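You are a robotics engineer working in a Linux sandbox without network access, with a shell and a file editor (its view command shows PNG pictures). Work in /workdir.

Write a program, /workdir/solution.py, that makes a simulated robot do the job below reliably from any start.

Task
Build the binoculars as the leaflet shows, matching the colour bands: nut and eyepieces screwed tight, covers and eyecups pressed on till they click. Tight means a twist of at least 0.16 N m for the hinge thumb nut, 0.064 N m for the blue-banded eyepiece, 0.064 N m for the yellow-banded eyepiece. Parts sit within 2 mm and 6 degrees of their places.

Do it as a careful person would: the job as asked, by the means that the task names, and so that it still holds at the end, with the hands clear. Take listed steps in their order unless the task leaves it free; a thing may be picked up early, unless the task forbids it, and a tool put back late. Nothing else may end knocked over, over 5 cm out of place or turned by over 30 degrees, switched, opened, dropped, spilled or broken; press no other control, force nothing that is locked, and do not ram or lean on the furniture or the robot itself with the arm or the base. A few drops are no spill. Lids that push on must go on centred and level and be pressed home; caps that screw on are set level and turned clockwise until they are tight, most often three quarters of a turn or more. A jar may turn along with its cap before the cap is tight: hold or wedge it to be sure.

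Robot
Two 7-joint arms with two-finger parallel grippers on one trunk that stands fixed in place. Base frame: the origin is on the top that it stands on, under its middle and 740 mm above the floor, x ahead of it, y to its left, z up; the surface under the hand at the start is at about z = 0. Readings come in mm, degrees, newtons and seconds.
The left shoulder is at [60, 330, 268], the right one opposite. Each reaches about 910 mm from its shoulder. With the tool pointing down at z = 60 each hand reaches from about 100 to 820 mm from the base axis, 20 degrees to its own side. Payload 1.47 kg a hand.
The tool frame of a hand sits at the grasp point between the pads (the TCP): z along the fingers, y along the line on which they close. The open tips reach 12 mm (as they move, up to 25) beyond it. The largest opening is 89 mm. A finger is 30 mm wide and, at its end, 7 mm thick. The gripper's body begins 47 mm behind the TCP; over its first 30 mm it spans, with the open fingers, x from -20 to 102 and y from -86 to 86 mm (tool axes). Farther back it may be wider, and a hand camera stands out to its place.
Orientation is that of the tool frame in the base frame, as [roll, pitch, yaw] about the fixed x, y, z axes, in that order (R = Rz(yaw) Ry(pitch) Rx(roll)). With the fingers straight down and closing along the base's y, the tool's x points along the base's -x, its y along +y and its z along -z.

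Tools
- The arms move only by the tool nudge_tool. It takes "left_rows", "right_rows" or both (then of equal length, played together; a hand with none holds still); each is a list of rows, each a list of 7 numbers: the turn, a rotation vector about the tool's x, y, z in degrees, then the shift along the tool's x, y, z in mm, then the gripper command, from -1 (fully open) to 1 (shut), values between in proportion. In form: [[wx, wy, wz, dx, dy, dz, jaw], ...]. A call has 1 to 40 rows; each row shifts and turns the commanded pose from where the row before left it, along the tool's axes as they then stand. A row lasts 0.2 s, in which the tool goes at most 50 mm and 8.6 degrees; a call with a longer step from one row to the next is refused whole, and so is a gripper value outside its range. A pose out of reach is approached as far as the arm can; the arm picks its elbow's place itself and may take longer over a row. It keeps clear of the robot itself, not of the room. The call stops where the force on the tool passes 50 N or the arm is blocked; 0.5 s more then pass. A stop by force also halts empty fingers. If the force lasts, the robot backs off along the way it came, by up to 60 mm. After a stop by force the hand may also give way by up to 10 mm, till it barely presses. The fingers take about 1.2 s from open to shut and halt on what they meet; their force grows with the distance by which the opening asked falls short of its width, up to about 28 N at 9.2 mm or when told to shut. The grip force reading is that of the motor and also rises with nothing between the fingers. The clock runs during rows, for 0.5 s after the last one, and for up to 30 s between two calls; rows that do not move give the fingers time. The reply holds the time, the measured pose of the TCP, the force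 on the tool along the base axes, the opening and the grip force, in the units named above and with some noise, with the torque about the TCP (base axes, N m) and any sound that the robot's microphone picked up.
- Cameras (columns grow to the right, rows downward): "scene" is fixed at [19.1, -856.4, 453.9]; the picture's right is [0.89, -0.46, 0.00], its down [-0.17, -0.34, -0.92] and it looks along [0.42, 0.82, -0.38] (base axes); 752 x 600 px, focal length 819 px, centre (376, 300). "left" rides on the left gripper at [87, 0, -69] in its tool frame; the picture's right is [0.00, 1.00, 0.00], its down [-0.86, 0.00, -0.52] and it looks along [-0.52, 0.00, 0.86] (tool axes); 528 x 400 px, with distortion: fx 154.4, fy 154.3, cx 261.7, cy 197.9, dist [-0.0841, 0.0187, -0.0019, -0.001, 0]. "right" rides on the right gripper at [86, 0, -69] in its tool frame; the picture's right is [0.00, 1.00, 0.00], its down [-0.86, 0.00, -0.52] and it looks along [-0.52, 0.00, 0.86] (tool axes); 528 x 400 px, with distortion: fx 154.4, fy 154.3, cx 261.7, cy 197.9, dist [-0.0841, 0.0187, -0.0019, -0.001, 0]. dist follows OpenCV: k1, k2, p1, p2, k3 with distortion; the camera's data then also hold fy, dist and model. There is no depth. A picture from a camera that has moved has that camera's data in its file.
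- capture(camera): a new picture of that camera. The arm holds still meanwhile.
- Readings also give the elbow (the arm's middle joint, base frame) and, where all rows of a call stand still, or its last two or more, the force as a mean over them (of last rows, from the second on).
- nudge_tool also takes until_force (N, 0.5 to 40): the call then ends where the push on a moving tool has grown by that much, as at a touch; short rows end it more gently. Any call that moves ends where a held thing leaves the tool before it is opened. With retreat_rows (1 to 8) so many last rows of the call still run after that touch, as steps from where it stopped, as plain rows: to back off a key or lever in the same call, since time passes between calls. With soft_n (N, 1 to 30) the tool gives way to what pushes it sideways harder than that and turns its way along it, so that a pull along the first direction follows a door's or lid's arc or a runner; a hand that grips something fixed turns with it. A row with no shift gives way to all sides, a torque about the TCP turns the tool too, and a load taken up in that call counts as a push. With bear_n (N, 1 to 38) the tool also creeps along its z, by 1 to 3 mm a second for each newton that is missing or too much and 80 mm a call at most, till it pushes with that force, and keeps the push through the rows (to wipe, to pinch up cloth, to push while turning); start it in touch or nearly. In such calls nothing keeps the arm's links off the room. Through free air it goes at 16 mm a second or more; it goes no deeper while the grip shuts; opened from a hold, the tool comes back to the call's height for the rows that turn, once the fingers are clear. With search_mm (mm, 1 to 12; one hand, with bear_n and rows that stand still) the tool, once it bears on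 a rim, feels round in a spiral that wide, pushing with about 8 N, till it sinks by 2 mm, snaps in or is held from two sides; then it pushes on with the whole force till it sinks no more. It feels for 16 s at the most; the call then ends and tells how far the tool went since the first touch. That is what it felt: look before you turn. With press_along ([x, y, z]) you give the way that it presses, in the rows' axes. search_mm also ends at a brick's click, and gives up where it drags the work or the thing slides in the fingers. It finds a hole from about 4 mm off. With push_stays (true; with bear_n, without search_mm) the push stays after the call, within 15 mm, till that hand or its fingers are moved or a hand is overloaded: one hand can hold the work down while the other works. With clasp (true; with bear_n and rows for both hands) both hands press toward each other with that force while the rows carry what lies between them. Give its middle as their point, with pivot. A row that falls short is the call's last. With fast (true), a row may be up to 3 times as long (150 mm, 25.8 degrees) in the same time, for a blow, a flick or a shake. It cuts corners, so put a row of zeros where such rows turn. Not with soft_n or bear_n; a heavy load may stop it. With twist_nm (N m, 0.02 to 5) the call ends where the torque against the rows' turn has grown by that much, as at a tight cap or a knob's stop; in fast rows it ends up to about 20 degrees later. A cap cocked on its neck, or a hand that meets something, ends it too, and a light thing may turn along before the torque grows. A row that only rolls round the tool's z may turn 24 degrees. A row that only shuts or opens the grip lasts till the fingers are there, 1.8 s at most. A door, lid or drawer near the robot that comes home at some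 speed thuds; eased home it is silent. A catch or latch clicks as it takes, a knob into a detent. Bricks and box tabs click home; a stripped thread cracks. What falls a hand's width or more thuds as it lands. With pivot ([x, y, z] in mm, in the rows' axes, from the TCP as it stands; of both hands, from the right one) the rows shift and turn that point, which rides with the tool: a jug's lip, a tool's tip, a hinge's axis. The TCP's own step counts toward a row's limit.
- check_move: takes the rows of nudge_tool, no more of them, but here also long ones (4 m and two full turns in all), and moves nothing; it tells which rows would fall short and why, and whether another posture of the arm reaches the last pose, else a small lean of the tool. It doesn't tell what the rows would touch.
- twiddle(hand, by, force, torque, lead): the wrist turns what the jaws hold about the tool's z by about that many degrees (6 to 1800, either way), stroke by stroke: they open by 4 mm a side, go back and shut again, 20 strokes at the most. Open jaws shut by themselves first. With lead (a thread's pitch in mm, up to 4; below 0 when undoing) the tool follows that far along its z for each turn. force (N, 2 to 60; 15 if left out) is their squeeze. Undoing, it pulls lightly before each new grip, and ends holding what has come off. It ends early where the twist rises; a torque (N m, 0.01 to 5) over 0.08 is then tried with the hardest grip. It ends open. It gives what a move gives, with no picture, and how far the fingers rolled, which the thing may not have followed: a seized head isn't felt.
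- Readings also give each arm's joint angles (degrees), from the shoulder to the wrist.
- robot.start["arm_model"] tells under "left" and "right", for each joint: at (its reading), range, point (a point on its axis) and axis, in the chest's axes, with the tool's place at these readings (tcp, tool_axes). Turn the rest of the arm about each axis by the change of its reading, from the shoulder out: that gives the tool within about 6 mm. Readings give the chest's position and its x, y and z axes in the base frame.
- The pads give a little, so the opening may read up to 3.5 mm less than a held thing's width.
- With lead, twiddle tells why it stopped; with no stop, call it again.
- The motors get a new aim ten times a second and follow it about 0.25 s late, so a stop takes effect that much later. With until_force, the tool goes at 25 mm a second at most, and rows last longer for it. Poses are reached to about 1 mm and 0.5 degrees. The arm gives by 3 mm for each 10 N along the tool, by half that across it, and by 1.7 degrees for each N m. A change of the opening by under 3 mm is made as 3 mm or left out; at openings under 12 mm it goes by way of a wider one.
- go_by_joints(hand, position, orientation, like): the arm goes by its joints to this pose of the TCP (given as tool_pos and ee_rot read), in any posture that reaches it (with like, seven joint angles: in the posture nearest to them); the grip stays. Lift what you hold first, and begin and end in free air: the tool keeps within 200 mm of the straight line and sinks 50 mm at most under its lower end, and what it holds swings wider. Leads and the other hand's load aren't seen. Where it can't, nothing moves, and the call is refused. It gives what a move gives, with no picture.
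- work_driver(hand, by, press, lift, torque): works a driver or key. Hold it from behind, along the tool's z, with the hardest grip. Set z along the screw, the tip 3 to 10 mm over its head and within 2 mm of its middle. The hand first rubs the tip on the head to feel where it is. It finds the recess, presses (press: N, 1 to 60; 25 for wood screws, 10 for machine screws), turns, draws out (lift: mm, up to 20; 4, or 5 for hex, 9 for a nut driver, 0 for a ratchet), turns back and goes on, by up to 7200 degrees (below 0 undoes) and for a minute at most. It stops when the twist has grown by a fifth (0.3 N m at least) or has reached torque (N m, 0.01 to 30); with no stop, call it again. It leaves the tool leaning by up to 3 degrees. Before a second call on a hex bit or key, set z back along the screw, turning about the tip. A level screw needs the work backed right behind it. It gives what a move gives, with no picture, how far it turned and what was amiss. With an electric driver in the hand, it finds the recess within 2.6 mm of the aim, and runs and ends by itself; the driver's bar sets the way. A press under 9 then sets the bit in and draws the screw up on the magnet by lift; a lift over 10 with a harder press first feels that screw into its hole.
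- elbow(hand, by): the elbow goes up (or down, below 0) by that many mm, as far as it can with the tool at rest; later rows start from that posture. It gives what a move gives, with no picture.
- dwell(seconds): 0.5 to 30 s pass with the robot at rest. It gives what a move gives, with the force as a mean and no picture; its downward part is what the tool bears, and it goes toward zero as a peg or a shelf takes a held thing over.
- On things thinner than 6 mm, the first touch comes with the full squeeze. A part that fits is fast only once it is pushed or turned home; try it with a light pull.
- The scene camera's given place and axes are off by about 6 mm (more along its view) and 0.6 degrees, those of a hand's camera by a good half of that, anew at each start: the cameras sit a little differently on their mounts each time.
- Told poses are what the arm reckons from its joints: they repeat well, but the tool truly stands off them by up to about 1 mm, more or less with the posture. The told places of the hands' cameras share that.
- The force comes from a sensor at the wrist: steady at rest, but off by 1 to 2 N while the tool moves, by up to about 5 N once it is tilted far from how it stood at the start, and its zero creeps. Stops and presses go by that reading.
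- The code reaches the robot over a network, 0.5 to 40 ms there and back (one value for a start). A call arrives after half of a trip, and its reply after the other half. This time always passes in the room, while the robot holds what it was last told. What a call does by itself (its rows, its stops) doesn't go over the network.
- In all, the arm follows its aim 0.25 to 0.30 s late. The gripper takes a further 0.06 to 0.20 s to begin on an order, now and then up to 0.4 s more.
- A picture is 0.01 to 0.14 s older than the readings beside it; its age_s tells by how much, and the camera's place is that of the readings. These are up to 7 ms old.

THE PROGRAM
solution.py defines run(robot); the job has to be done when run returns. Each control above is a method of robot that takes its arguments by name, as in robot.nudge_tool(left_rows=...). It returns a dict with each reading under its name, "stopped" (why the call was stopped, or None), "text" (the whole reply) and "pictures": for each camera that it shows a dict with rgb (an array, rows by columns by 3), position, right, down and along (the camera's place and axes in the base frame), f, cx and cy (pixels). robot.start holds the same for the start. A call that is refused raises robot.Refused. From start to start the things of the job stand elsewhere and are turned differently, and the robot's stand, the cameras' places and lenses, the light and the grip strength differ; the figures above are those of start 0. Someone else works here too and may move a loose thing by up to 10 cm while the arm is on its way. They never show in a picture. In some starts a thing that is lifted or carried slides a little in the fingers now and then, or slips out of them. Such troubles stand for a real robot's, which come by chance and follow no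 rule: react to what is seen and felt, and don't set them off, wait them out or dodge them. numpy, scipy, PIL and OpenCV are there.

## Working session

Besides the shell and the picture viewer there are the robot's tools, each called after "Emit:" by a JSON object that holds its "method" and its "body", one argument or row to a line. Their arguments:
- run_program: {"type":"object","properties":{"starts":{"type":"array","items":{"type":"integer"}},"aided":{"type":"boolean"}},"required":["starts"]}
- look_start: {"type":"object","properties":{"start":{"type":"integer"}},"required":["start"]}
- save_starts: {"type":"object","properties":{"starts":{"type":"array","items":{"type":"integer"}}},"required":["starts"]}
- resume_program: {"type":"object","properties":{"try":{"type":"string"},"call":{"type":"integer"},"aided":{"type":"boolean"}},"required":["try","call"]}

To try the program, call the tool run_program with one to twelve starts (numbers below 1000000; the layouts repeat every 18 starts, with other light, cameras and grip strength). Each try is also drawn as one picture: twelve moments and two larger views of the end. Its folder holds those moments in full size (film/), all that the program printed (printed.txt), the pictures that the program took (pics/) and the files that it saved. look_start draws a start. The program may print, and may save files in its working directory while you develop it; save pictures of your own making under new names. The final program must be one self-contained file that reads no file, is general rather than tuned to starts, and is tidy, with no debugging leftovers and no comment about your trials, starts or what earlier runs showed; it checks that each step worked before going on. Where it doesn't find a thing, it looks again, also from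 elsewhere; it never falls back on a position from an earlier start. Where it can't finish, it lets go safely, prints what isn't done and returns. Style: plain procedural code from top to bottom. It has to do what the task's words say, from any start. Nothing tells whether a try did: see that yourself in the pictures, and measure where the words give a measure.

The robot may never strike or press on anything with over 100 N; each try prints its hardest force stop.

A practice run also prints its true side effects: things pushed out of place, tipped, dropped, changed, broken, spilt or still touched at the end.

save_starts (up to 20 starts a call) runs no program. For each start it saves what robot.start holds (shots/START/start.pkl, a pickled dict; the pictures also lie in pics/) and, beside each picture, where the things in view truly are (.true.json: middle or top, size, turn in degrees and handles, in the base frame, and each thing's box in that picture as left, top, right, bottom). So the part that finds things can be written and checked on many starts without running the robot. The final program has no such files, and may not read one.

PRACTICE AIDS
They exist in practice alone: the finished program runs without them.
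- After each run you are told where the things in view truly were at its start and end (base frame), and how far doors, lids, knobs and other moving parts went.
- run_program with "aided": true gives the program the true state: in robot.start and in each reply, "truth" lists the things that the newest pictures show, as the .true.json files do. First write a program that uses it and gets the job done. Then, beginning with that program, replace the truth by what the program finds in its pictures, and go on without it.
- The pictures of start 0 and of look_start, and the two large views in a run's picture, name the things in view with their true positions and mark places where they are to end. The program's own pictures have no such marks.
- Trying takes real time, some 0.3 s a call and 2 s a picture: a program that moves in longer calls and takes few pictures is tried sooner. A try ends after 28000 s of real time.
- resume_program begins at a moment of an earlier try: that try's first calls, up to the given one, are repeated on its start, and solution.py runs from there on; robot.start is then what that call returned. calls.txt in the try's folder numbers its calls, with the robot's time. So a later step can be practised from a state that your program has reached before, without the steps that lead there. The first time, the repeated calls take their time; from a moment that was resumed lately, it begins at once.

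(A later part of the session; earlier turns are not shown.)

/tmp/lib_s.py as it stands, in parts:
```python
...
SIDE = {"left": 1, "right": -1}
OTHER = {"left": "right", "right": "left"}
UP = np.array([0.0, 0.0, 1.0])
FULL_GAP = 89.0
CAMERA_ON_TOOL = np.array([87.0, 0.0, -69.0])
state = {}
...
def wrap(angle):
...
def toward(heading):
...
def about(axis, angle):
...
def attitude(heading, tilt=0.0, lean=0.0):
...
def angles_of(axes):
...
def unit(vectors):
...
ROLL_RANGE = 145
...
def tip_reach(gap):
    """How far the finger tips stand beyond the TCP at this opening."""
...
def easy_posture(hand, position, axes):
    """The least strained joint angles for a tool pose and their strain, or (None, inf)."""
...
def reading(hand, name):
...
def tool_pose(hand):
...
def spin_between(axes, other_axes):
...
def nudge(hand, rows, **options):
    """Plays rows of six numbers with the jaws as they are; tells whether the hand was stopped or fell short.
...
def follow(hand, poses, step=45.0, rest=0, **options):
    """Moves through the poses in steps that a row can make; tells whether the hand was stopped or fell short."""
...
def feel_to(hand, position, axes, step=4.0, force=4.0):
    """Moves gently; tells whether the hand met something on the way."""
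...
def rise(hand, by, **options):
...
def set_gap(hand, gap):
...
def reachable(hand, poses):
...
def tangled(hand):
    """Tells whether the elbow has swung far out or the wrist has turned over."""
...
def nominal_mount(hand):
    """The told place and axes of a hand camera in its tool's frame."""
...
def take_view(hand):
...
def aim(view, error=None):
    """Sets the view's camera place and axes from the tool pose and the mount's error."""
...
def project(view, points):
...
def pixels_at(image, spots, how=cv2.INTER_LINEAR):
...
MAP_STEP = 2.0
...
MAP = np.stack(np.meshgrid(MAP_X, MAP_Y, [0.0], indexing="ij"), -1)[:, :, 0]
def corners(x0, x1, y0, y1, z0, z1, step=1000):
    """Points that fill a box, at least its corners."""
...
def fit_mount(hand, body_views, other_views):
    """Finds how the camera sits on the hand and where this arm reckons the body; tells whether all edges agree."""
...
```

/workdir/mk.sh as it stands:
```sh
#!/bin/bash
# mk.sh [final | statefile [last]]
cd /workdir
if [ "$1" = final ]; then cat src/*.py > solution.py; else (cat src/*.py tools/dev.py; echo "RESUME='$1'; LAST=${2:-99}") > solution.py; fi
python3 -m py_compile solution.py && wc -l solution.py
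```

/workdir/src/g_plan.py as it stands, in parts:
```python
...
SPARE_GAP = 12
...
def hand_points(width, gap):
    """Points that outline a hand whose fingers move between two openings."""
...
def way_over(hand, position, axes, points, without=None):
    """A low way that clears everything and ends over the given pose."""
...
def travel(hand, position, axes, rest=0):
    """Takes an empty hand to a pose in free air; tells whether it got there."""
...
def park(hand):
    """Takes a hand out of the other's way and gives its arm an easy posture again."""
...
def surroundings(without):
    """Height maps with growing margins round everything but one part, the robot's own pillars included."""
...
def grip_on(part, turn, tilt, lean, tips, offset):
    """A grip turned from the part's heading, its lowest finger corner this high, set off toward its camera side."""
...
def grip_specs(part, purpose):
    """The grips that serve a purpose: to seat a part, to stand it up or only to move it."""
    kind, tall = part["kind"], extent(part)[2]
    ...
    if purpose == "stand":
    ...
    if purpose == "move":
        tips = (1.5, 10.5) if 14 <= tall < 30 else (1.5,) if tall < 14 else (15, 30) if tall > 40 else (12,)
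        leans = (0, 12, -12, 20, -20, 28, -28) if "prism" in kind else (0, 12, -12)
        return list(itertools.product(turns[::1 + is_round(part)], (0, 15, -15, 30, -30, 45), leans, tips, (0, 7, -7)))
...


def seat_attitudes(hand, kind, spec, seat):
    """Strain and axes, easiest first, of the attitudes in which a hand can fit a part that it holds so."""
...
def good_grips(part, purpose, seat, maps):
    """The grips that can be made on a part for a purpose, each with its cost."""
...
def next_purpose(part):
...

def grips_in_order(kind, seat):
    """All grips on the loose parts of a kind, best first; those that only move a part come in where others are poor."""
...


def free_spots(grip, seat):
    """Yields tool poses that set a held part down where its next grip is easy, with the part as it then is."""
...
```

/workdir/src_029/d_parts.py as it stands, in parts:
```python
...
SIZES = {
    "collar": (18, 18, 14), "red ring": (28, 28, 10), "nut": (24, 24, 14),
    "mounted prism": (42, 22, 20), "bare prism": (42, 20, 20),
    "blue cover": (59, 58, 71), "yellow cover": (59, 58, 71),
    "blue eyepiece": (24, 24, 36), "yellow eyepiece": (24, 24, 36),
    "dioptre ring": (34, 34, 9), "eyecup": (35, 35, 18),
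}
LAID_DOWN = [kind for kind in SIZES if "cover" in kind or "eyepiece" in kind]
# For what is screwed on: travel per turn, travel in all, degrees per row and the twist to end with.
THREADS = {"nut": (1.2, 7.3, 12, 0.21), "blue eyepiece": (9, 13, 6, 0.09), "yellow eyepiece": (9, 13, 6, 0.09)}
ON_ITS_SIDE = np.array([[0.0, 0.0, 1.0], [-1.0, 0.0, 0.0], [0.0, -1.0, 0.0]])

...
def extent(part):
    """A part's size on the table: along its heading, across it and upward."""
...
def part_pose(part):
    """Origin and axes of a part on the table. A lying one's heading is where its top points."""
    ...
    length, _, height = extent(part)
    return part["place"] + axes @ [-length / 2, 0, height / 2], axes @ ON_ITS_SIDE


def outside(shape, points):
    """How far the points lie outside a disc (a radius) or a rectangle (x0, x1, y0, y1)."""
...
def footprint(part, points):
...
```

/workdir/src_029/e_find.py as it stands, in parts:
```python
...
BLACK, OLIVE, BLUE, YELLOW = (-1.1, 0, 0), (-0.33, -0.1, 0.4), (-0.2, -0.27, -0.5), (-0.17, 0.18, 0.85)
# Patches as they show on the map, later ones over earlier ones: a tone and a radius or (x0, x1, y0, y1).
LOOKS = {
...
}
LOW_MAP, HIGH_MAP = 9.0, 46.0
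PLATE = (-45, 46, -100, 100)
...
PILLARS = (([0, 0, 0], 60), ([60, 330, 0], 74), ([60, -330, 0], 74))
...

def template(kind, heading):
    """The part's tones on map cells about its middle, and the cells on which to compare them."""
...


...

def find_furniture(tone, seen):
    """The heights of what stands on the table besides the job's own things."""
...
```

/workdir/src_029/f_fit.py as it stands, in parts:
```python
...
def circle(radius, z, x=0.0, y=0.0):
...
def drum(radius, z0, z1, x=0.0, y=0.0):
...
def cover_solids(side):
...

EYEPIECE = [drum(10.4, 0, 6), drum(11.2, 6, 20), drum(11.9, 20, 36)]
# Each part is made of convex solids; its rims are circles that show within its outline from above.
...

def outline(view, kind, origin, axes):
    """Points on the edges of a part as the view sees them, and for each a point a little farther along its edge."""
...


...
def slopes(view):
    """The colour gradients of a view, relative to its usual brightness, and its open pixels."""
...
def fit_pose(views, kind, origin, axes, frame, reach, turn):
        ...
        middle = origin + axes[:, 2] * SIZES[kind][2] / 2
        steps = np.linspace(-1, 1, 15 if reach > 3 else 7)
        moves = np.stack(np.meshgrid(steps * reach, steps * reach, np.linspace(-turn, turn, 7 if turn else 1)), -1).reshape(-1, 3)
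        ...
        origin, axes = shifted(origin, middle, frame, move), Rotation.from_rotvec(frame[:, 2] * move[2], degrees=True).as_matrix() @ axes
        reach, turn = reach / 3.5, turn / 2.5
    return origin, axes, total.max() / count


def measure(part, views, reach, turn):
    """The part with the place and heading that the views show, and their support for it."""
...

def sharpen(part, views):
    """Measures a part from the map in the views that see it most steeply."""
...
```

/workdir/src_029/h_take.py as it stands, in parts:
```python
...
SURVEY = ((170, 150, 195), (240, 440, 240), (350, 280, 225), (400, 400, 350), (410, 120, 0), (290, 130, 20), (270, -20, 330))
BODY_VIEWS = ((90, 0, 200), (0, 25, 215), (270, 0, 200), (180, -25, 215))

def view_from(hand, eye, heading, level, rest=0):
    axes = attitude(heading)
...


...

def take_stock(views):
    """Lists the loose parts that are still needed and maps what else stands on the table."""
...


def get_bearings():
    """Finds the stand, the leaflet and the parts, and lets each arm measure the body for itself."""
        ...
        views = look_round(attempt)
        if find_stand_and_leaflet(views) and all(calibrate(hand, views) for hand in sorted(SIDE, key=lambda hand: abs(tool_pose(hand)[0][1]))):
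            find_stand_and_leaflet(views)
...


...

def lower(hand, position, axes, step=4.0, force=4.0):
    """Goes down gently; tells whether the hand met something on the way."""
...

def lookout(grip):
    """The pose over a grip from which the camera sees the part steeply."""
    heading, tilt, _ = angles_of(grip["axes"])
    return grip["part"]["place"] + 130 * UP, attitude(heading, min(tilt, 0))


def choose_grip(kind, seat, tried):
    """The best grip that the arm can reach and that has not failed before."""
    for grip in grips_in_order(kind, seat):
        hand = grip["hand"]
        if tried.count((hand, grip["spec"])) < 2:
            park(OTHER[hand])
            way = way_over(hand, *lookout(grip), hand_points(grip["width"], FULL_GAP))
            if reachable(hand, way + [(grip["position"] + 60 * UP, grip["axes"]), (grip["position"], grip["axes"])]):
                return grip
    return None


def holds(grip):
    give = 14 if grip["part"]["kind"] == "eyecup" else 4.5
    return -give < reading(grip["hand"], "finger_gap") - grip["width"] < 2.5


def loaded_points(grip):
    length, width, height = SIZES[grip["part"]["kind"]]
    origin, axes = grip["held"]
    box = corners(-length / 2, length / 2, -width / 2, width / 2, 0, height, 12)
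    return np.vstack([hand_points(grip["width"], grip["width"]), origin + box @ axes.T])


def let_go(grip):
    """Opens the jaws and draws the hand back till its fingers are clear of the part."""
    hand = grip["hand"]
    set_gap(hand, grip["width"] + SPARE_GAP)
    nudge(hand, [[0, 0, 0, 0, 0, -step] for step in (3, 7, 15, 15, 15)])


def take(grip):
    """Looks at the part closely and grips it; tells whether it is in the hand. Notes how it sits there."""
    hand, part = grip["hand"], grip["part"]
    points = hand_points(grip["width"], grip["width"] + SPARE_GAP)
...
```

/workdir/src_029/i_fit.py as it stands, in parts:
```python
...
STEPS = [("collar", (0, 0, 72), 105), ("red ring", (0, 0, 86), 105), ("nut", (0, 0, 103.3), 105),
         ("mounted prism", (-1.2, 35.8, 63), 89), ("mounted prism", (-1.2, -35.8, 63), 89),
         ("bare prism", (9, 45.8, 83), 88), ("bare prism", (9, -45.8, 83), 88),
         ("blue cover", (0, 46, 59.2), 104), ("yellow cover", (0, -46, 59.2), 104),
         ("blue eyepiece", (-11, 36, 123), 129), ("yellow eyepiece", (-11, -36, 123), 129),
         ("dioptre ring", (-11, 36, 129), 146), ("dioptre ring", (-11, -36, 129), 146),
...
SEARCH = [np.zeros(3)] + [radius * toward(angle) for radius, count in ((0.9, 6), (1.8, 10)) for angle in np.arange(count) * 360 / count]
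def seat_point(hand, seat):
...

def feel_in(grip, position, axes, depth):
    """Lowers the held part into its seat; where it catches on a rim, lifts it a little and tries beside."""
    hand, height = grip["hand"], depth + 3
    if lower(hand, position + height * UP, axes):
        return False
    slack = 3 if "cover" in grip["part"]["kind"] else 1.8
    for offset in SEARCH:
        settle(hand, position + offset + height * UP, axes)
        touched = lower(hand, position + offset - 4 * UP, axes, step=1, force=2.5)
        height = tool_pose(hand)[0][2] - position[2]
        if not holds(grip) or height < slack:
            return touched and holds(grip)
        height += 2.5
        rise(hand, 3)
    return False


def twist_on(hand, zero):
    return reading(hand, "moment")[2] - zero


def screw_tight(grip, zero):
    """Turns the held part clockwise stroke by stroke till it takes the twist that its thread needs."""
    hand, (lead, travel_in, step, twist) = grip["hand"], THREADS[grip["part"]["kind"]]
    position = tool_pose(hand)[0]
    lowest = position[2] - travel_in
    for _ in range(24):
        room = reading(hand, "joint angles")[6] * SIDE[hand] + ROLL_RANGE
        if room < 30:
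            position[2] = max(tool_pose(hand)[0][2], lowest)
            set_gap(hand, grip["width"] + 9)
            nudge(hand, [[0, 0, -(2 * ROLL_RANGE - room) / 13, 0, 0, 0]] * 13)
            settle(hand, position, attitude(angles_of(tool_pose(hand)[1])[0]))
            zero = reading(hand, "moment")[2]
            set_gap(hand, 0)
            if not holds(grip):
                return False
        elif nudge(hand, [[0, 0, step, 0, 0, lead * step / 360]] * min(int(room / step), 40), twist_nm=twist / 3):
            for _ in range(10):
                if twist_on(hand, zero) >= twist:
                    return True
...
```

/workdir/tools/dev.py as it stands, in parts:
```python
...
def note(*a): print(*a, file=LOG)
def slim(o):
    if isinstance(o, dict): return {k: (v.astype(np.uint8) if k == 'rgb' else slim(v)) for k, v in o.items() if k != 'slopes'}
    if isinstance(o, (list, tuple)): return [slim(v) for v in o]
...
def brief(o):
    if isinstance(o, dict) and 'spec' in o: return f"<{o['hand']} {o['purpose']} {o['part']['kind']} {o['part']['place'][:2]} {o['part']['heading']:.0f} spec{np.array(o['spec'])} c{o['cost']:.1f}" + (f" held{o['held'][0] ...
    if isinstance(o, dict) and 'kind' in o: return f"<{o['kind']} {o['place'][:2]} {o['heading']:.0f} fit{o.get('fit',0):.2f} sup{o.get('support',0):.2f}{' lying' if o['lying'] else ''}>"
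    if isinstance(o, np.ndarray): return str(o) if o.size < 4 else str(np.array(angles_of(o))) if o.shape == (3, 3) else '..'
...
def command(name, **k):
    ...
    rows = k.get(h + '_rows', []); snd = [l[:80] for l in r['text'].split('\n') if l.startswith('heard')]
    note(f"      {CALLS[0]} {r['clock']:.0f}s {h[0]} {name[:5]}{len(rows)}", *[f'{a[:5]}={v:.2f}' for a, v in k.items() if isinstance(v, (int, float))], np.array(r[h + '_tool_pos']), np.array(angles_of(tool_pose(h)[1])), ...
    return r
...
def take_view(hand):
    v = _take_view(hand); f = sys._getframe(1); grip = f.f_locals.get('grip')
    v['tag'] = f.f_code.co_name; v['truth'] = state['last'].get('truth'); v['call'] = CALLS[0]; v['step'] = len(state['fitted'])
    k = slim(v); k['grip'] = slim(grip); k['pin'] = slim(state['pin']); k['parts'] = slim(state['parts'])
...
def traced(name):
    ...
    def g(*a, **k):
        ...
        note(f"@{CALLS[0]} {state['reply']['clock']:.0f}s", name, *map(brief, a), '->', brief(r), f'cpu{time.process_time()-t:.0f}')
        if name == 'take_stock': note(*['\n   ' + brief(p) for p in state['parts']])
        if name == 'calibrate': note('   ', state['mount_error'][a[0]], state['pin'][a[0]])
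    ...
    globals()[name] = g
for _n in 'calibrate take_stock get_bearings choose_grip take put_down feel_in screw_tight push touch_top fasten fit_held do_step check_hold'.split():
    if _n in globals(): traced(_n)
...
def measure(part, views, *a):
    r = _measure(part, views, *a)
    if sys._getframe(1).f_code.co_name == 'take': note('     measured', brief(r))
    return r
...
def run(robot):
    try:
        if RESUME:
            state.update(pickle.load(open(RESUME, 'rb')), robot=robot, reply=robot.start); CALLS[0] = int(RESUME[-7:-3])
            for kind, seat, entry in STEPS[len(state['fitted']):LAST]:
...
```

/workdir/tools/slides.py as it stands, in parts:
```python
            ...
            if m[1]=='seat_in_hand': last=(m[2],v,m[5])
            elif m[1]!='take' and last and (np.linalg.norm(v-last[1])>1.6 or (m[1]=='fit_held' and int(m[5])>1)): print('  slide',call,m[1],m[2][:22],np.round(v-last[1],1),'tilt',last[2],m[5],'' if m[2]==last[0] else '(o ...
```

View /workdir/v/a.png

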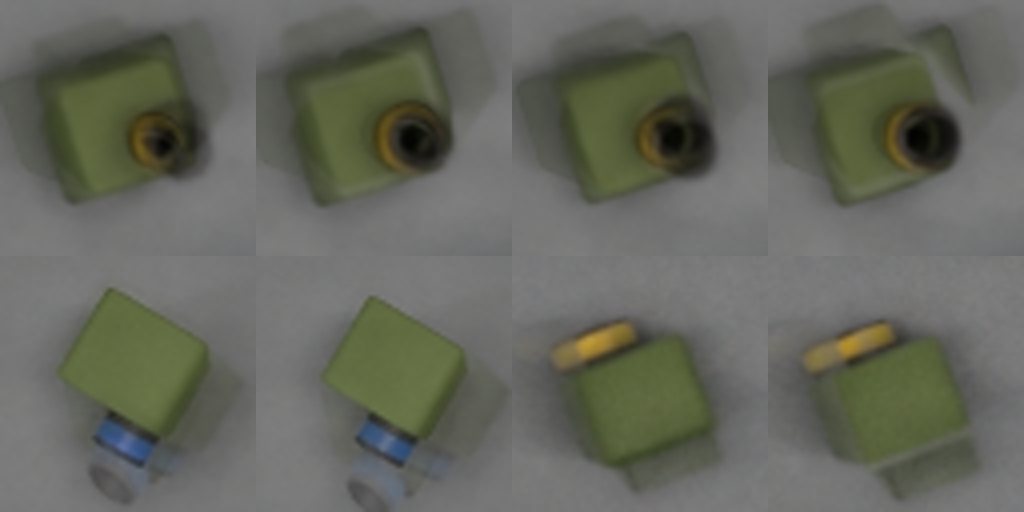

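```bash
cd /workdir && python3 - <<'EOF'
def sub(p,a,b,new):
    s=open(p).read(); i=s.index(a); j=s.index(b,i) if b else len(s); open(p,'w').write(s[:i]+new+s[j:])
def rep(p,a,b):
    s=open(p).read(); assert s.count(a)==1,(p,a,s.count(a)); open(p,'w').write(s.replace(a,b))

# ---- parts
sub('src/d_parts.py','LAID_DOWN','ON_ITS_SIDE','''# For what is screwed on: travel per turn, travel in all, degrees per row and the twist that counts as tight.
THREADS = {"nut": (1.2, 7.3, 12, 0.16), "blue eyepiece": (9, 13, 4, 0.064), "yellow eyepiece": (9, 13, 4, 0.064)}
''')
rep('src/d_parts.py','axes @ ON_ITS_SIDE','axes @ ON_ITS_SIDE @ about("z", part["roll"])')

# ---- find
sub('src/e_find.py','# Patches as they show','LOW_MAP, HIGH_MAP','''# A kind, whether it lies on its side, and its patches on the map: each a tone and a radius or (x0, x1, y0, y1).
LOOKS = [
    ("collar", False, [((-0.15, 0.24, 0.9), 9.5), ((-1.0, 0.24, 0.8), 4.5)]),
    ("red ring", False, [((-0.2, 0.9, 0.52), 14.5), ((-0.95, 0.7, 0.4), 4.5)]),
    ("nut", False, [((0.47, 0.04, 0.08), 11.3)]),
    ("mounted prism", False, [((-0.62, 0.03, 0.05), (-23, 23, -12.5, 12.5))]),
    ("bare prism", False, [((-0.3, 0, 0), (-18, 18, -13, 13))]),
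    ("dioptre ring", False, [((0.4, 0.04, 0.08), 17), ((-0.38, 0, 0.02), 12.3)]),
    ("eyecup", False, [((-1.3, 0, 0), 18.5), ((-0.57, 0, 0), 9)]),
] + [look for colour, band in (("blue", BLUE), ("yellow", YELLOW)) for look in (
    (colour + " cover", True, [(OLIVE, (-39, 19, -31, 31)), (band, (22, 33, -4, 27))]),
    (colour + " cover", True, [(OLIVE, (-39, 19, -31, 31)), (band, (22, 33, -27, 4))]),
    (colour + " cover", False, [(OLIVE, (-31, 31, -31, 31)), (band, (-25, 3, -25, 3)), (BLACK, (-21, -1, -21, -1))]),
    (colour + " eyepiece", True, [(BLACK, (-19, 19, -12, 12)), (band, (2, 12, -12, 12))]),
    (colour + " eyepiece", False, [(np.add(BLACK, band) / 2, 15), (BLACK, 9)]))]
''')
sub('src/e_find.py','def template(','def find_furniture','''def template(patches, heading):
    """The tones of some patches on map cells about their middle, and the cells on which to compare them."""
    half = int(max(np.max(np.abs(shape)) for _, shape in patches) * 0.75) + 7
    cells = np.stack(np.meshgrid(*[np.arange(-half, half + 1) * MAP_STEP] * 2, indexing="ij"), -1)
    gaps = [outside(shape, cells @ about("z", heading)[:2, :2]) for _, shape in patches]
    away = np.min(gaps, axis=0)
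    paint = np.exp(-np.maximum(away, 0) / 7)[..., None] * [-0.22, 0, 0]
    for (tone, _), gap in zip(patches, gaps):
        paint += (tone - paint) / (1 + np.exp(gap / 1.1))[..., None]
    return np.float32(paint), np.float32(away < 9)


def matches(tone, kind, lying, patches):
    """The likely places of a part with this look; a fit of 1 is perfect and one of 0 is bare table."""
    stress = np.float32([1.0, 2.5, 1.8])
    tone = cv2.GaussianBlur(tone * stress, (0, 0), 0.8)
    power = (tone ** 2).sum(-1)
    headings = [0] if np.isscalar(patches[0][1]) else range(0, 180 if "prism" in kind else 360, 12)
    fits = []
    for heading in headings:
        paint, window = template(patches, heading)
        paint = cv2.GaussianBlur(paint * stress, (0, 0), 0.8) * window[..., None]
        shared = sum(cv2.filter2D(tone[..., k], -1, paint[..., k]) for k in range(3))
        fits.append(2 * shared / (cv2.filter2D(power, -1, window) + (paint ** 2).sum()))
    best, turn = np.max(fits, axis=0), np.argmax(fits, axis=0)
    peaks = np.argwhere((best == cv2.dilate(best, np.ones((11, 11)))) & (best > 0.55))
    return [{"kind": kind, "fit": best[i, j], "place": MAP[i, j], "heading": headings[turn[i, j]], "lying": lying, "roll": 0}
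            for i, j in peaks]


def find_parts(maps, wanted):
    """The best match on the maps for each entry in the list of wanted kinds, as far as they are seen."""
    free = (outside(PLATE, MAP - state["body"]) > 0)[..., None]
    found, wanted = [], list(wanted)
    likely = [part for look in LOOKS if look[0] in wanted
              for part in matches(maps[HIGH_MAP if "cover" in look[0] else LOW_MAP] * free, *look)]
    for part in sorted(likely, key=lambda part: -part["fit"]):
        apart = [footprint(other, part["place"]) for other in found] + [outside(r, part["place"] - at) for at, r in PILLARS]
        if part["kind"] in wanted and min(apart) > 7:
            wanted.remove(part["kind"])
            found.append(part)
    return found


''')

# ---- edge fit
sub('src/f_fit.py','EYEPIECE = [','def outline','''def prism_side(y):
    return np.vstack([corners(-21, 21, y, y, 0, 2), corners(-3, 3, y, y, 20, 20)])


EYEPIECE = [drum(10.4, 0, 6), drum(11.2, 6, 20), drum(11.9, 20, 36)]
# Each part is made of convex solids; its rims are loops that show within its outline as well.
SOLIDS = {
    "collar": [drum(9, 0, 14)], "red ring": [drum(14, 0, 10)], "nut": [np.vstack([drum(12, 0, 11), circle(10.7, 14)])],
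    "mounted prism": [corners(-21, 21, -11, 11, 0, 20)], "bare prism": [prism_side(10.2)],
    "blue cover": cover_solids(1), "yellow cover": cover_solids(-1),
    "blue eyepiece": EYEPIECE, "yellow eyepiece": EYEPIECE,
    "dioptre ring": [drum(17, 0, 9)], "eyecup": [np.vstack([circle(15.5, 0), circle(17.5, 18)])],
}
RIMS = {"collar": [circle(4.6, 14)], "red ring": [circle(4.6, 10)], "dioptre ring": [circle(12.8, 9)],
        "bare prism": [prism_side(-10.2)]}


''')
rep('src/f_fit.py','steps = np.linspace(-1, 1, 15 if reach > 3 else 7)','steps = np.linspace(-1, 1, max(7, int(1.5 * reach) | 1))')
rep('src/f_fit.py','reach, turn = reach / 3.5, turn / 2.5','reach, turn = min(reach / 3.5, 2.9), turn / 2.5')
sub('src/f_fit.py','def sharpen',None,'''def identify(part, views, reach, turns=(0,)):
    """Measures a part turned in several ways, a cover also with its neck in each corner, and keeps the best."""
    guesses = [dict(part, heading=part["heading"] + turn) for turn in turns]
    if "cover" in part["kind"]:
        angle = "roll" if part["lying"] else "heading"
        guesses = [dict(part, **{angle: part[angle] + turn}) for turn in range(0, 360, 90)]
    return max((measure(guess, views, reach, 12) for guess in guesses), key=lambda trial: trial["support"])


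def sharpen(part, views):
    """Measures a part from the map in the views that see it most steeply."""
    def steepness(view):
        shown = pixels_at(slopes(view)[2], project(view, part["place"][None, None]))[0, 0] > 12
        return shown * unit(view["eye"] - part["place"])[2]
    views = [view for view in sorted(views, key=steepness)[-4:] if steepness(view) > 0.5]
    return identify(part, views, 8, range(0, 180, 20) if part["kind"] == "bare prism" else [0])
''')

# ---- plan
rep('src/g_plan.py','''        tips = (1.5, 10.5) if 14 <= tall < 30 else (1.5,) if tall < 14 else (15, 30) if tall > 40 else (12,)
''','''        tips = (15, 30) if tall > 40 else (12,) if tall > 30 else (1.5,) if tall < 14 else (1.5, 5 if kind == "bare prism" else tall / 2)
''')
sub('src/g_plan.py','def grips_in_order','def free_spots','''def grips_in_order(kind, seat, failed):
    """All grips on the loose parts of a kind, best first; those that only move a part come in where others are poor."""
    def cost(grip):
        return grip["cost"] + sum(0.2 * (hand == grip["hand"]) + 0.5 * ((hand, spec) == (grip["hand"], grip["spec"])) for hand, spec in failed)
    parts = [(part, surroundings(part)) for part in state["parts"] if part["kind"] == kind]
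    grips = [grip for part, maps in parts for grip in good_grips(part, next_purpose(part), seat, maps)]
    yield from sorted((grip for grip in grips if cost(grip) < 2.2), key=cost)[:12]
    grips += [grip for part, maps in parts for grip in good_grips(part, "move", seat, maps)]
    yield from sorted((grip for grip in grips if cost(grip) >= 2.2), key=cost)[:60]


''')

# ---- take
sub('src/h_take.py','def view_from','def take_stock','''def view_from(hand, eye, heading, rest=0):
    axes = attitude(heading)
    travel(hand, eye - axes @ CAMERA_ON_TOOL, axes, rest)
    return aim(take_view(hand))


def nearest_hand_first():
    return sorted(SIDE, key=lambda hand: abs(tool_pose(hand)[0][1]))


def make_ready(hand):
    park(OTHER[hand])
    if tangled(hand):
        park(hand)


def look_round(attempt):
    """Views of the whole table; each attempt looks from somewhat different places."""
    shift = 25 * toward(120 * attempt) * (attempt > 0) + (280 + 15 * (attempt % 2)) * UP
    views = []
    for hand in nearest_hand_first():
        make_ready(hand)
        set_gap(hand, FULL_GAP)
        views += [view_from(hand, shift + [x, y * SIDE[hand], 0], heading * SIDE[hand]) for x, y, heading in SURVEY]
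    return views


def calibrate(hand, views):
    make_ready(hand)
    for turn in (0, 20, -20):
        close = [view_from(hand, state["body"] + [0, y * SIDE[hand], z], (heading + turn) * SIDE[hand], rest=3)
                 for heading, y, z in BODY_VIEWS]
        if fit_mount(hand, close, views):
            return True
    return False


''')
rep('src/h_take.py','for hand in sorted(SIDE, key=lambda hand: abs(tool_pose(hand)[0][1]))):','for hand in nearest_hand_first()):')
sub('src/h_take.py','def lower(',None,'''def lookout(grip):
    """The pose over a grip from which the camera sees the part well: steeply, and a bare prism from its side."""
    part, (heading, tilt, _) = grip["part"], angles_of(grip["axes"])
    position = part["place"] + (extent(part)[2] + 85) * UP
    if part["kind"] == "bare prism":
        sides = part["heading"] + np.array([90, -90, 55, -55, 125, -125])
        strains = [easy_posture(grip["hand"], position, attitude(side))[1] + 0.3 * (k > 1) for k, side in enumerate(sides)]
        return position, attitude(sides[np.argmin(strains)])
    return position, attitude(heading, min(tilt, 0))


def open_points(grip):
    return hand_points(grip["width"], grip["width"] + SPARE_GAP)


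def choose_grip(kind, seat, failed):
    """The best grip that the arm can reach."""
    for grip in grips_in_order(kind, seat, failed):
        make_ready(grip["hand"])
        way = way_over(grip["hand"], *lookout(grip), open_points(grip))
        if reachable(grip["hand"], way + [(grip["position"] + height * UP, grip["axes"]) for height in (90, 45, 0)]):
            return grip
    return None


def look_at(grip):
    """Measures the part anew from close by; tells whether it is there."""
    hand, part = grip["hand"], grip["part"]
    set_gap(hand, grip["width"] + SPARE_GAP)
    if follow(hand, way_over(hand, *lookout(grip), open_points(grip)), rest=2):
        return False
    grip["view"] = aim(take_view(hand))
    part.update(identify(part, [grip["view"]], 20, (0, 20, -20) if "prism" in part["kind"] else [0]))
    return part["support"] > (0.22 if part["kind"] == "bare prism" else 0.32)


def outdated(grip):
    """Tells whether the part has turned out to be too far from where the grip was planned."""
    now = grip_on(grip["part"], *grip["spec"])
    return np.linalg.norm(now["position"] - grip["position"]) > 8 or np.linalg.norm(spin_between(now["axes"], grip["axes"])) > 15


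def holds(grip):
    give = 14 if grip["part"]["kind"] == "eyecup" else 4.5
    return -give < reading(grip["hand"], "finger_gap") - grip["width"] < 2.5


def close_on(grip):
    set_gap(grip["hand"], grip["width"] - 5 if grip["part"]["kind"] == "eyecup" else 0)
    return holds(grip)


def let_go(grip):
    """Opens the jaws and draws the hand back till its fingers are clear of the part."""
    set_gap(grip["hand"], grip["width"] + SPARE_GAP)
    nudge(grip["hand"], [[0, 0, 0, 0, 0, -step] for step in (3, 7, 15, 15, 15)])


def take(grip):
    """Looks at the part once more from just above and grips it; tells whether it is in the hand."""
    hand, part = grip["hand"], grip["part"]
    grip.update(grip_on(part, *grip["spec"]))
    hover, support = max(extent(part)[2] - grip["spec"][3], 0) + 18, part["support"]
    if (follow(hand, way_over(hand, grip["position"], grip["axes"], open_points(grip)))
            or feel_to(hand, grip["position"] + hover * UP, grip["axes"], step=10)):
        return False
    part.update(measure(part, [grip["view"], aim(take_view(hand))], 2.5, 4))
    grip.update(grip_on(part, *grip["spec"]))
    if part["support"] < 0.65 * support or feel_to(hand, grip["position"] + (hover - 12) * UP, grip["axes"]):
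        return False
    feel_to(hand, grip["position"], grip["axes"], step=3)
    if tool_pose(hand)[0][2] > grip["position"][2] + 2.5 or not close_on(grip):
        let_go(grip)
        return False
    grip["held"] = seat_in_hand(grip)
    return True


def seat_in_hand(grip):
    """Origin and axes of a freshly gripped part in the tool's frame: the jaws have centred and squared it."""
    part, (position, axes) = grip["part"], tool_pose(grip["hand"])
    if grip["spec"][2]:
        upright = grip_on(part, *grip["spec"][:2], 0, *grip["spec"][3:])
        position, axes = upright["position"] + abs(grip["spec"][2]) / 3 * UP, upright["axes"]
    heading = angles_of(axes)[0]
    place = part["place"] + toward(heading + 90) * (toward(heading + 90) @ (position - part["place"]))
    origin, own_axes = part_pose(dict(part, place=place, heading=heading - grip["spec"][0]))
    return axes.T @ (origin + state["pin"][grip["hand"]][0][2] * UP - position), axes.T @ own_axes


def loaded_way(grip, position, axes):
    length, width, height = SIZES[grip["part"]["kind"]]
    origin, own_axes = grip["held"]
    box = corners(-length / 2, length / 2, -width / 2, width / 2, 0, height, 12)
    points = np.vstack([hand_points(grip["width"], grip["width"]), origin + box @ own_axes.T])
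    return way_over(grip["hand"], position, axes, points, grip["part"])


def carry_over(grip, position, axes):
    """Carries the held part till it hangs over a pose; tells whether it got there."""
    hand, way = grip["hand"], loaded_way(grip, position, axes)
    lift = way[0][0][2] - tool_pose(hand)[0][2]
    if lift > 8 and rise(hand, min(lift, 15)):
        return False
    return not follow(hand, way, rest=2) and holds(grip)


def put_down(grip, seat):
    """Sets the held part down on a free spot, else where it was; tells whether the list of parts has its place."""
    hand, part = grip["hand"], grip["part"]
    spots = itertools.chain(itertools.islice(free_spots(grip, seat), 25), [(grip["position"], grip["axes"], part)])
    for position, axes, there in spots:
        if reachable(hand, loaded_way(grip, position, axes) + [(position, axes)]) and carry_over(grip, position, axes):
            if not feel_to(hand, position + 11 * UP, axes):
                feel_to(hand, position - 8 * UP, axes, step=1, force=2.5)
            if tool_pose(hand)[0][2] < position[2] + 18 and holds(grip):
                let_go(grip)
                part.update(there)
                return True
        if not holds(grip):
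            return False
    position, axes = tool_pose(hand)
    feel_to(hand, position * [1, 1, 0], axes, step=2, force=2.5)
    let_go(grip)
    return False
''')

# ---- fit
sub('src/i_fit.py','def feel_in',None,'''def feel_in(grip, position, axes, depth):
    """Lowers the held part into its seat; where it catches on a rim, lifts it a little and tries beside."""
    hand, kind = grip["hand"], grip["part"]["kind"]
    slack = 12 if kind in ("collar", "red ring") else 3 if "cover" in kind else 1.8
    height = depth + 4
    feel_to(hand, position + height * UP, axes)
    for offset in SEARCH:
        touched = feel_to(hand, position + offset - 4 * UP, axes, step=1, force=2.5)
        height = tool_pose(hand)[0][2] - position[2]
        if not holds(grip) or height < slack or height > depth + 4:
            return touched and holds(grip) and height < slack
        follow(hand, [(position + offset + (height + 3) * UP, axes)], step=2)
    return False


def screw_tight(grip, zero):
    """Turns the held part clockwise stroke by stroke till it takes well over the twist that counts as tight."""
    hand, (lead, travel_in, step, tight) = grip["hand"], THREADS[grip["part"]["kind"]]
    position = tool_pose(hand)[0]
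    lowest = position[2] - travel_in
    for _ in range(30):
        room = reading(hand, "joint angles")[6] * SIDE[hand] + ROLL_RANGE
        if room < 30:
            position[2] = max(tool_pose(hand)[0][2], lowest)
            set_gap(hand, grip["width"] + 9)
            nudge(hand, [[0, 0, -(2 * ROLL_RANGE - room) / 13, 0, 0, 0]] * 13)
            follow(hand, [(position, attitude(angles_of(tool_pose(hand)[1])[0]))])
            zero = reading(hand, "moment")[2]
            if not close_on(grip):
                return False
        elif nudge(hand, [[0, 0, step, 0, 0, lead * step / 360]] * min(int(room / step), 40), twist_nm=max(tight / 2, 0.05)):
            twists = []
            while len(twists) < 4 or len(twists) < 12 and twists[-1] > 0.6 * tight:
                nudge(hand, [[0, 0, 2, 0, 0, 0]])
                twists.append(reading(hand, "moment")[2] - zero)
                if twists[-1] > tight + max(0.4 * tight, 0.035):
                    return True
            if np.mean(twists[-4:]) > tight + 0.02:
                return True
    return False


def push(hand, force):
    """Pushes straight down in stages, up to a force; tells whether a click was heard."""
    start = reading(hand, "wrist_force")
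    for _ in range(12):
        load = reading(hand, "wrist_force") - start
        if load[2] > force:
            break
        shift = tool_pose(hand)[1].T @ np.r_[np.clip(load[:2] / 12, -0.6, 0.6), -min(2.0, (force + 2 - load[2]) / 3.3)]
        nudge(hand, [np.r_[0, 0, 0, shift / 2]] * 2)
        if "snap" in state["reply"]["text"]:
            return True
    return False


def touch_top(hand, point, headings, gap):
    """Rests the finger tips on the top of a fitted part; gives how much higher than the point that is."""
    position = point + tip_reach(gap) * UP
    axes = attitude(min(headings, key=lambda heading: easy_posture(hand, position, attitude(heading))[1]
                        + abs(wrap(heading - angles_of(tool_pose(hand)[1])[0])) / 360))
    travel(hand, position + 30 * UP, axes)
    set_gap(hand, gap)
    if not feel_to(hand, position + 5 * UP, axes, step=2):
        feel_to(hand, position - 6 * UP, axes, step=1, force=2.5)
    return tool_pose(hand)[0][2] - position[2]


def back_off(hand):
    position, axes = tool_pose(hand)
    for _ in range(2):
        if not follow(hand, [(position + 3 * UP, axes), (position + 45 * UP, axes)], step=15):
            break


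def fasten(grip, seat, zero):
    """Screws or presses a seated part home as its kind needs, and leaves it; tells whether that worked."""
    hand, kind = grip["hand"], grip["part"]["kind"]
    if kind in THREADS:
        if not screw_tight(grip, zero):
            return False
        let_go(grip)
        height = touch_top(hand, seat_point(hand, seat) + (SIZES[kind][2] - THREADS[kind][1]) * UP, range(0, 360, 30), 14)
        back_off(hand)
        return height < 2.5
    if "cover" not in kind and kind != "eyecup":
        let_go(grip)
        return True
    clicked = "snap" in state["reply"]["text"] or push(hand, 18 if "cover" in kind else 6)
    let_go(grip)
    if not clicked:
        side = np.sign(seat[1])
        top, headings, gap = (52, (41 * side, 221 * side), 37) if "cover" in kind else (18, (90, -90), 24)
        clicked = abs(touch_top(hand, seat_point(hand, seat) + top * UP, headings, gap)) < 4 and push(hand, 40)
        back_off(hand)
    return clicked


def take_back(grip, position, axes):
    """Grips a part again that did not go home, and lifts it off if it is loose."""
    hand = grip["hand"]
    if not holds(grip):
        set_gap(hand, grip["width"] + SPARE_GAP)
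        if not travel(hand, position + 50 * UP, axes) or feel_to(hand, position + 2 * UP, axes, step=3) or not close_on(grip):
            return let_go(grip)
    if feel_to(hand, position + 15 * UP, axes, step=1, force=3.5):
        let_go(grip)


def fit_held(grip, seat, entry):
    """Brings the held part to its seat and fastens it there; tells whether that worked."""
    hand = grip["hand"]
    axes = seat_attitudes(hand, grip["part"]["kind"], grip["spec"], seat)[0][1]
    position = seat_point(hand, seat) - axes @ grip["held"][0]
    if not carry_over(grip, position, axes):
        return False
    zero = reading(hand, "moment")[2]
    if not feel_in(grip, position, axes, entry - seat[2]):
        return False
    position = tool_pose(hand)[0]
    if fasten(grip, seat, zero):
        return True
    take_back(grip, position, axes)
    return False


def do_step(kind, seat, entry):
    """Fits a part of this kind, moving it or standing it up first where needed; tells whether it is in place."""
    failed, looks = [], 0
    for _ in range(18):
        grip = choose_grip(kind, seat, failed)
        seen = grip is not None and look_at(grip)
        if seen and outdated(grip):
            continue
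        taken = seen and take(grip)
        if taken and grip["purpose"] == "seat" and fit_held(grip, seat, entry):
            state["parts"] = [part for part in state["parts"] if part is not grip["part"]]
            sunk = THREADS[kind][1] if kind in THREADS else 0
            state["fitted"].append({"kind": kind, "place": state["body"] + seat - sunk * UP, "lying": False,
                                    "heading": 90 * (kind == "bare prism")})
            return True
        set_down = taken and holds(grip) and put_down(grip, seat)
        if grip and not (set_down and grip["purpose"] != "seat"):
            failed.append((grip["hand"], grip["spec"]))
        if not set_down:
            looks += 1
            if looks > 6:
                break
            take_stock(look_round(looks))
    return False


def run(robot):
    state.update(robot=robot, reply=robot.start, jaw=dict.fromkeys(SIDE, -1.0), mount_error=dict.fromkeys(SIDE, np.zeros(6)),
                 body=np.zeros(3), pin={}, parts=[], fitted=[], furniture=np.full(MAP.shape[:2], 140.0))
    state.update(aim={hand: tool_pose(hand) for hand in SIDE}, mount={hand: nominal_mount(hand) for hand in SIDE})
    if get_bearings():
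        for kind, seat, entry in STEPS:
            if not do_step(kind, np.array(seat, float), entry):
                break
    for hand in SIDE:
        park(hand)
    missing = [kind for kind, _, _ in STEPS[len(state["fitted"]):]]
    print("Not fitted: " + ", ".join(missing) if missing else "The binoculars are built.")
''')
EOF
```

```text
(no output)
```

```bash
cd /workdir && for r in 026 027 028; do echo == $r; cut -c1-170 runs/${r}_start1/printed.txt | sed -E 's/ +/ /g' | tail -42 | grep -iE "cup|gap|snap" | head -40; done; tail -42 runs/028_start1/solution.py
```

```text
== 026
gripped [450.8, 231.6, 26.2] F [0.7, -0.1, 0.0] Mz 0.03 gap 34.0 
in [305.4, 36.5, 169.6] F [0.8, 0.5, 0.3] Mz 0.03 gap 33.6 STOP 
bear5 [305.7, 36.9, 168.8] F [-0.5, 2.0, 4.4] Mz 0.04 gap 33.6 
bear10 [306.0, 36.5, 166.2] F [-2.2, 3.4, 8.9] Mz 0.03 gap 33.6 
bear15 [306.5, 35.6, 163.7] F [-3.7, 3.3, 14.8] Mz 0.03 gap 33.2 ['heard: pop']
 T rubber eyecup [405.0, -119.0, 9.0] -32.0 0 [0.0, 18.0]
 T rubber eyecup [397.0, -37.0, 9.0] 160.0 0 [0.0, 18.0]
gripped [404.5, -119.4, 29.5] F [0.9, -0.2, 1.2] Mz 0.03 gap 22.8 
 T rubber eyecup [306.0, 37.0, 165.0] -38.0 0 [156.0, 174.0]
 T rubber eyecup [397.0, -37.0, 9.0] 160.0 0 [0.0, 18.0]
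in [305.8, 36.2, 170.6] F [1.0, -0.6, 0.7] Mz 0.02 gap 34.4 STOP 
 T rubber eyecup [305.0, 36.0, 150.0] -38.0 0 [141.0, 159.0]
 T rubber eyecup [397.0, -37.0, 9.0] 160.0 0 [0.0, 18.0]
bear6 [306.4, 35.7, 170.3] F [-0.2, 1.4, 8.0] Mz 0.02 gap 34.4 
bear10 [306.5, 35.7, 170.3] F [-1.4, 1.1, 9.7] Mz 0.02 gap 34.4 
bear15 [306.5, 35.7, 170.2] F [-1.8, 1.5, 13.1] Mz 0.02 gap 34.4 
bear20 [306.6, 35.5, 169.9] F [-3.7, 4.0, 19.2] Mz 0.03 gap 34.4 
bear25 [306.5, 34.6, 168.9] F [-6.0, 4.2, 23.3] Mz 0.06 gap 34.4 ['heard: snap, pop']
 T rubber eyecup [306.0, 36.0, 149.0] -39.0 0 [140.0, 158.0]
 T rubber eyecup [397.0, -37.0, 9.0] 160.0 0 [0.0, 18.0]
== 027
grip [305.9, 37.0, 169.9] F [0.9, 0.1, 0.3] Mz 0.03 gap 34.8 
grip [305.9, 37.0, 169.9] F [0.8, 0.1, 0.2] Mz 0.03 gap 34.8 
pulled [306.2, 35.5, 171.1] F [0.3, 1.5, -2.8] Mz 0.05 gap 34.8 
pulled [306.2, 35.9, 174.0] F [0.5, -0.8, -4.6] Mz 0.02 gap 34.8 
pulled [305.9, 35.9, 175.5] F [0.5, -0.6, -5.1] Mz 0.02 gap 34.8 
pulled [305.9, 35.8, 178.4] F [-0.1, -0.1, -5.1] Mz 0.04 gap 34.8 
back [306.5, 35.8, 171.4] F [-0.6, 0.4, -3.2] Mz 0.05 gap 34.8 
grip [316.6, 46.3, 125.1] F [0.6, 0.3, 0.4] Mz 0.03 gap 59.3 
pulled [317.2, 46.4, 125.7] F [0.3, 0.2, -4.3] Mz 0.01 gap 59.3 
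pulled [316.7, 46.4, 128.1] F [-1.6, 0.4, -5.3] Mz -0.17 gap 59.3 
back [316.8, 45.9, 126.9] F [-2.2, 2.0, -3.5] Mz -0.25 gap 59.3 
== 028
    bent = np.stack([x * gain + 2 * p1 * x * y + p2 * (r2 + 2 * x * x),
                     y * gain + 2 * p2 * x * y + p1 * (r2 + 2 * y * y)], -1)
    return bent * view["focal"] + view["centre"]


def pixels_at(image, spots, how=cv2.INTER_LINEAR):
    return cv2.remap(image, spots.astype(np.float32), None, how)


# ---- experiment helpers
import pickle
np.set_printoptions(precision=1,suppress=True,linewidth=170)
def init(robot):
    state.update(robot=robot,reply=robot.start,jaw={h:(1.0 if robot.start[h+'_grasp_force']>5 else float(np.clip(1-2*robot.start[h+'_finger_gap']/89,-1,1))) for h in SIDE},mount_error={h:np.zeros(6) for h in SIDE})
def rep(tag,h):
    r=state['reply']; snd=[l[:70] for l in r['text'].split('\n') if not l.startswith(('left_','right_','chest','clock','left joints','right joints','stopped'))]
    print(tag,r[h+'_tool_pos'],'F',r[h+'_wrist_force'],'Mz',r[h+'_moment'][2],'gap',r[h+'_finger_gap'],'STOP' if r['stopped'] else '',snd or '')
def tr(name,cams=('scene',),show=True):
    for c in cams:
        T=[t for t in command('capture',camera=c).get('truth') or [] if name in t['name']]
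        if T:
            if show:
                for t in T: print('   T',t['name'][:16],t['centre'],t['yaw'],t['tilt'],t['foot_top_z'])
            return T
def settle(h,p,R):
    for i in range(4):
        follow(h,[(p,R)])
        if np.linalg.norm((tool_pose(h)[0]-p)[:2])<.35: break
def down(h,p,R,force=4,step=2): return follow(h,[(np.array(p,float),R)],step=step,until_force=force)
def lift(h,z): p,R=tool_pose(h); follow(h,[(np.array([p[0],p[1],z]),R)])
def pick(h,p,R,gap):
    p=np.array(p,float); travel(h,p+UP*50,R,level=240); set_gap(h,gap); settle(h,p+UP*30,R); follow(h,[(p,R)],step=8); set_gap(h,0); rep('gripped',h); lift(h,200)
def run(robot):
    init(robot); h='right'; out=[]
    p=np.array([230,-440,250.])
    for hd,gaps in((-117,(89,45,20)),(-27,(45,))):
        travel(h,p,attitude(hd),level=250,rest=2)
        for g in gaps:
            set_gap(h,g); out.append((dict(command('capture',camera='scene')['pictures']['scene']),tool_pose(h),g))
    pickle.dump(out,open('hand.pkl','wb'))
    for x,hd,tl in((430,0,65),(520,0,60),(200,0,0)):
        R=attitude(hd,tl); q=np.array([x,-360,30.]); poses=swing(h,q,R,240); rows=rows_through(h,poses[::2]+poses[-1:]); r=command('check_move',right_rows=rows); print(x,len(rows),{k:v for k,v in r.items() if 'hand' in k or k=='stopped'},r['text'][:100])
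```

```bash
cd /workdir && cat > tools/ed.py <<'EOF'
def sub(p,a,b,new):
    s=open(p).read(); i=s.index(a); j=s.index(b,i) if b else len(s); open(p,'w').write(s[:i]+new+s[j:])
def rep(p,a,b):
    s=open(p).read(); assert s.count(a)==1,(p,a,s.count(a)); open(p,'w').write(s.replace(a,b))
EOF
python3 - <<'EOF'
import sys; sys.path.insert(0,'tools')
from ed import *
sub('src/h_take.py','def holds','def let_go','''def holds(grip):
    give = 16 if grip["part"]["kind"] == "eyecup" else 4.5
    return state["jaw"][grip["hand"]] == 1 and -give < reading(grip["hand"], "finger_gap") - grip["width"] < 2.5


def close_on(grip):
    set_gap(grip["hand"], 0)
    return holds(grip)


''')
sub('src/i_fit.py','    height = depth + 4\n','def screw_tight','''    if feel_to(hand, position + (depth + 4) * UP, axes):
        return False
    for offsets in zip(SEARCH, SEARCH[1:] + SEARCH[:1]):
        touched = feel_to(hand, position + offsets[0] - 4 * UP, axes, step=1, force=2.5)
        height = tool_pose(hand)[0][2] - position[2]
        if not holds(grip) or not slack < height < depth + 3:
            return touched and holds(grip) and height < slack
        follow(hand, [(position + offset + (height + 2.5) * UP, axes) for offset in offsets], step=2, rest=1)
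    return False


''')
sub('src/i_fit.py','def take_back','def fit_held','''def take_back(grip, position, axes):
    """Grips a doubtful part again and pulls lightly: a loose one comes off, and one that is fast is left."""
    hand = grip["hand"]
    if not holds(grip):
        set_gap(hand, grip["width"] + SPARE_GAP)
        if travel(hand, position + 50 * UP, axes) and not feel_to(hand, position + 2 * UP, axes, step=3):
            close_on(grip)
    fast = holds(grip) and feel_to(hand, position + 15 * UP, axes, step=1, force=3)
    if fast or not holds(grip):
        let_go(grip)
    return fast


''')
rep('src/i_fit.py','''    if fasten(grip, seat, zero):
        return True
    take_back(grip, position, axes)
    return False
''','''    return fasten(grip, seat, zero) or take_back(grip, position, axes) and grip["part"]["kind"] not in THREADS
''')
rep('tools/dev.py',"'gap', r[h + '_finger_gap'],","'gap', r[h + '_finger_gap'], *(['q', np.round(r[h + '_joint angles']).astype(int)] if len(rows) > 7 and len(k) == 1 or not rows else []),")
rep('tools/dev.py',"for _n in 'calibrate take_stock get_bearings choose_grip take put_down feel_in screw_tight push touch_top fasten fit_held do_step check_hold'.split():","""def peek(name, after):
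    f = globals()[name]
    def g(grip, *a):
        if not after and holds(grip) and AIDED[0]: _peek(grip, name)
        r = f(grip, *a)
        if after and AIDED[0]: _peek(dict(grip, held=r), name)
        return r
    globals()[name] = g
def _peek(grip, tag): take_view(grip['hand'])
AIDED = [False]
peek('seat_in_hand', 1); peek('feel_in', 0); peek('let_go', 0)
for _n in 'calibrate take_stock get_bearings choose_grip look_at take put_down feel_in screw_tight push touch_top fasten take_back do_step'.split():""")
rep('tools/dev.py',"v['tag'] = f.f_code.co_name;","v['tag'] = f.f_locals.get('tag', f.f_code.co_name);")
rep('tools/dev.py',"    if sys._getframe(1).f_code.co_name == 'take': note('     measured', brief(r))","    if sys._getframe(1).f_code.co_name == 'take': note('     measured', brief(r))")
rep('tools/dev.py',"    try:\n        if RESUME:","    AIDED[0] = 'truth' in robot.start\n    try:\n        if RESUME:")
rep('tools/dev.py',"""        if name == 'take_stock':""","""        if name == 'look_at': note('     looked', brief(a[0]['part']))
        if name == 'take_stock':""")
rep('tools/dev.py',"{' lying' if o['lying'] else ''}","{' lying' + str(o.get('roll')) if o['lying'] else ''}")
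rep('tools/dev.py',"for k, v in o.items() if k != 'slopes'}","for k, v in o.items() if k not in ('slopes', 'view')}")
rep('tools/dev.py',"CALLS[0] = int(RESUME[-7:-3])","CALLS[0] = int(RESUME[-7:-3]); state['aim'] = {h: tool_pose(h) for h in SIDE}")
s=open('tools/slides.py').read().replace("m[1]!='take' and","m[1] not in('take','look_at') and").replace("'fit_held'","'feel_in'"); open('tools/slides.py','w').write(s)
EOF
./mk.sh && python3 -m pyflakes solution.py 2>/dev/null | head; cat tools/fit1.py | head -30
```

```text
1333 solution.py
from map1 import *
s=lib('a','b','c','d','e','f'); import map1; map1.s=s; MM=pickle.load(open('/workdir/v/maps2.pkl','rb')); O=pickle.load(open('/workdir/v/found.pkl','rb')); E={}; OUT=[]
for L in range(18):
    V=[s.aim(v) for v in use(L)['views']]; s.state['body'],s.state['leaflet']=O[L][:2]; t=time.time()
    F=s.state['parts']=[s.sharpen(p,V) for p in s.find_parts({h:m[0] for h,m in MM[L].items()},[t[0] for t in TRUTH[L]])]; t=time.time()-t
    OUT.append((O[L][0],O[L][1],F,s.find_furniture(*MM[L][9.])))
    for kind,x,y,a in TRUTH[L]:
        c=[p for p in F if p['kind']==kind and np.hypot(*(p['place'][:2]-[x,y]))<16]
        if not c: print(L,'MISS',kind,x,y,[(p['place'],p['fit']) for p in F if p['kind']==kind]); continue
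        p=c[0]; m=180 if 'prism' in kind else 360; e=(p['place']-[x,y,0])@s.about('z',a); da=0 if s.is_round(p) else (p['heading']-a+m/2)%m-m/2
        E.setdefault(kind,[]).append((p['fit'],p['support'],e[0],e[1],np.hypot(*e[:2]),da))
        if np.hypot(*e[:2])>4 or abs(da)>8: print(L,kind,x,y,e[:2],round(da),round(p['support'],2))
pickle.dump(OUT,open('/workdir/v/found2.pkl','wb')); print(t)
for k,v in E.items(): v=np.array(v); print(f'{k:16s} fit',np.percentile(v[:,0],[0,50]),'sup',np.percentile(v[:,1],[0,50,100]),'bias',np.median(v[:,[2,3,5]],0),'err',np.percentile(v[:,4],[50,90]),np.percentile(abs(v[:,5]),[50,90]))
```

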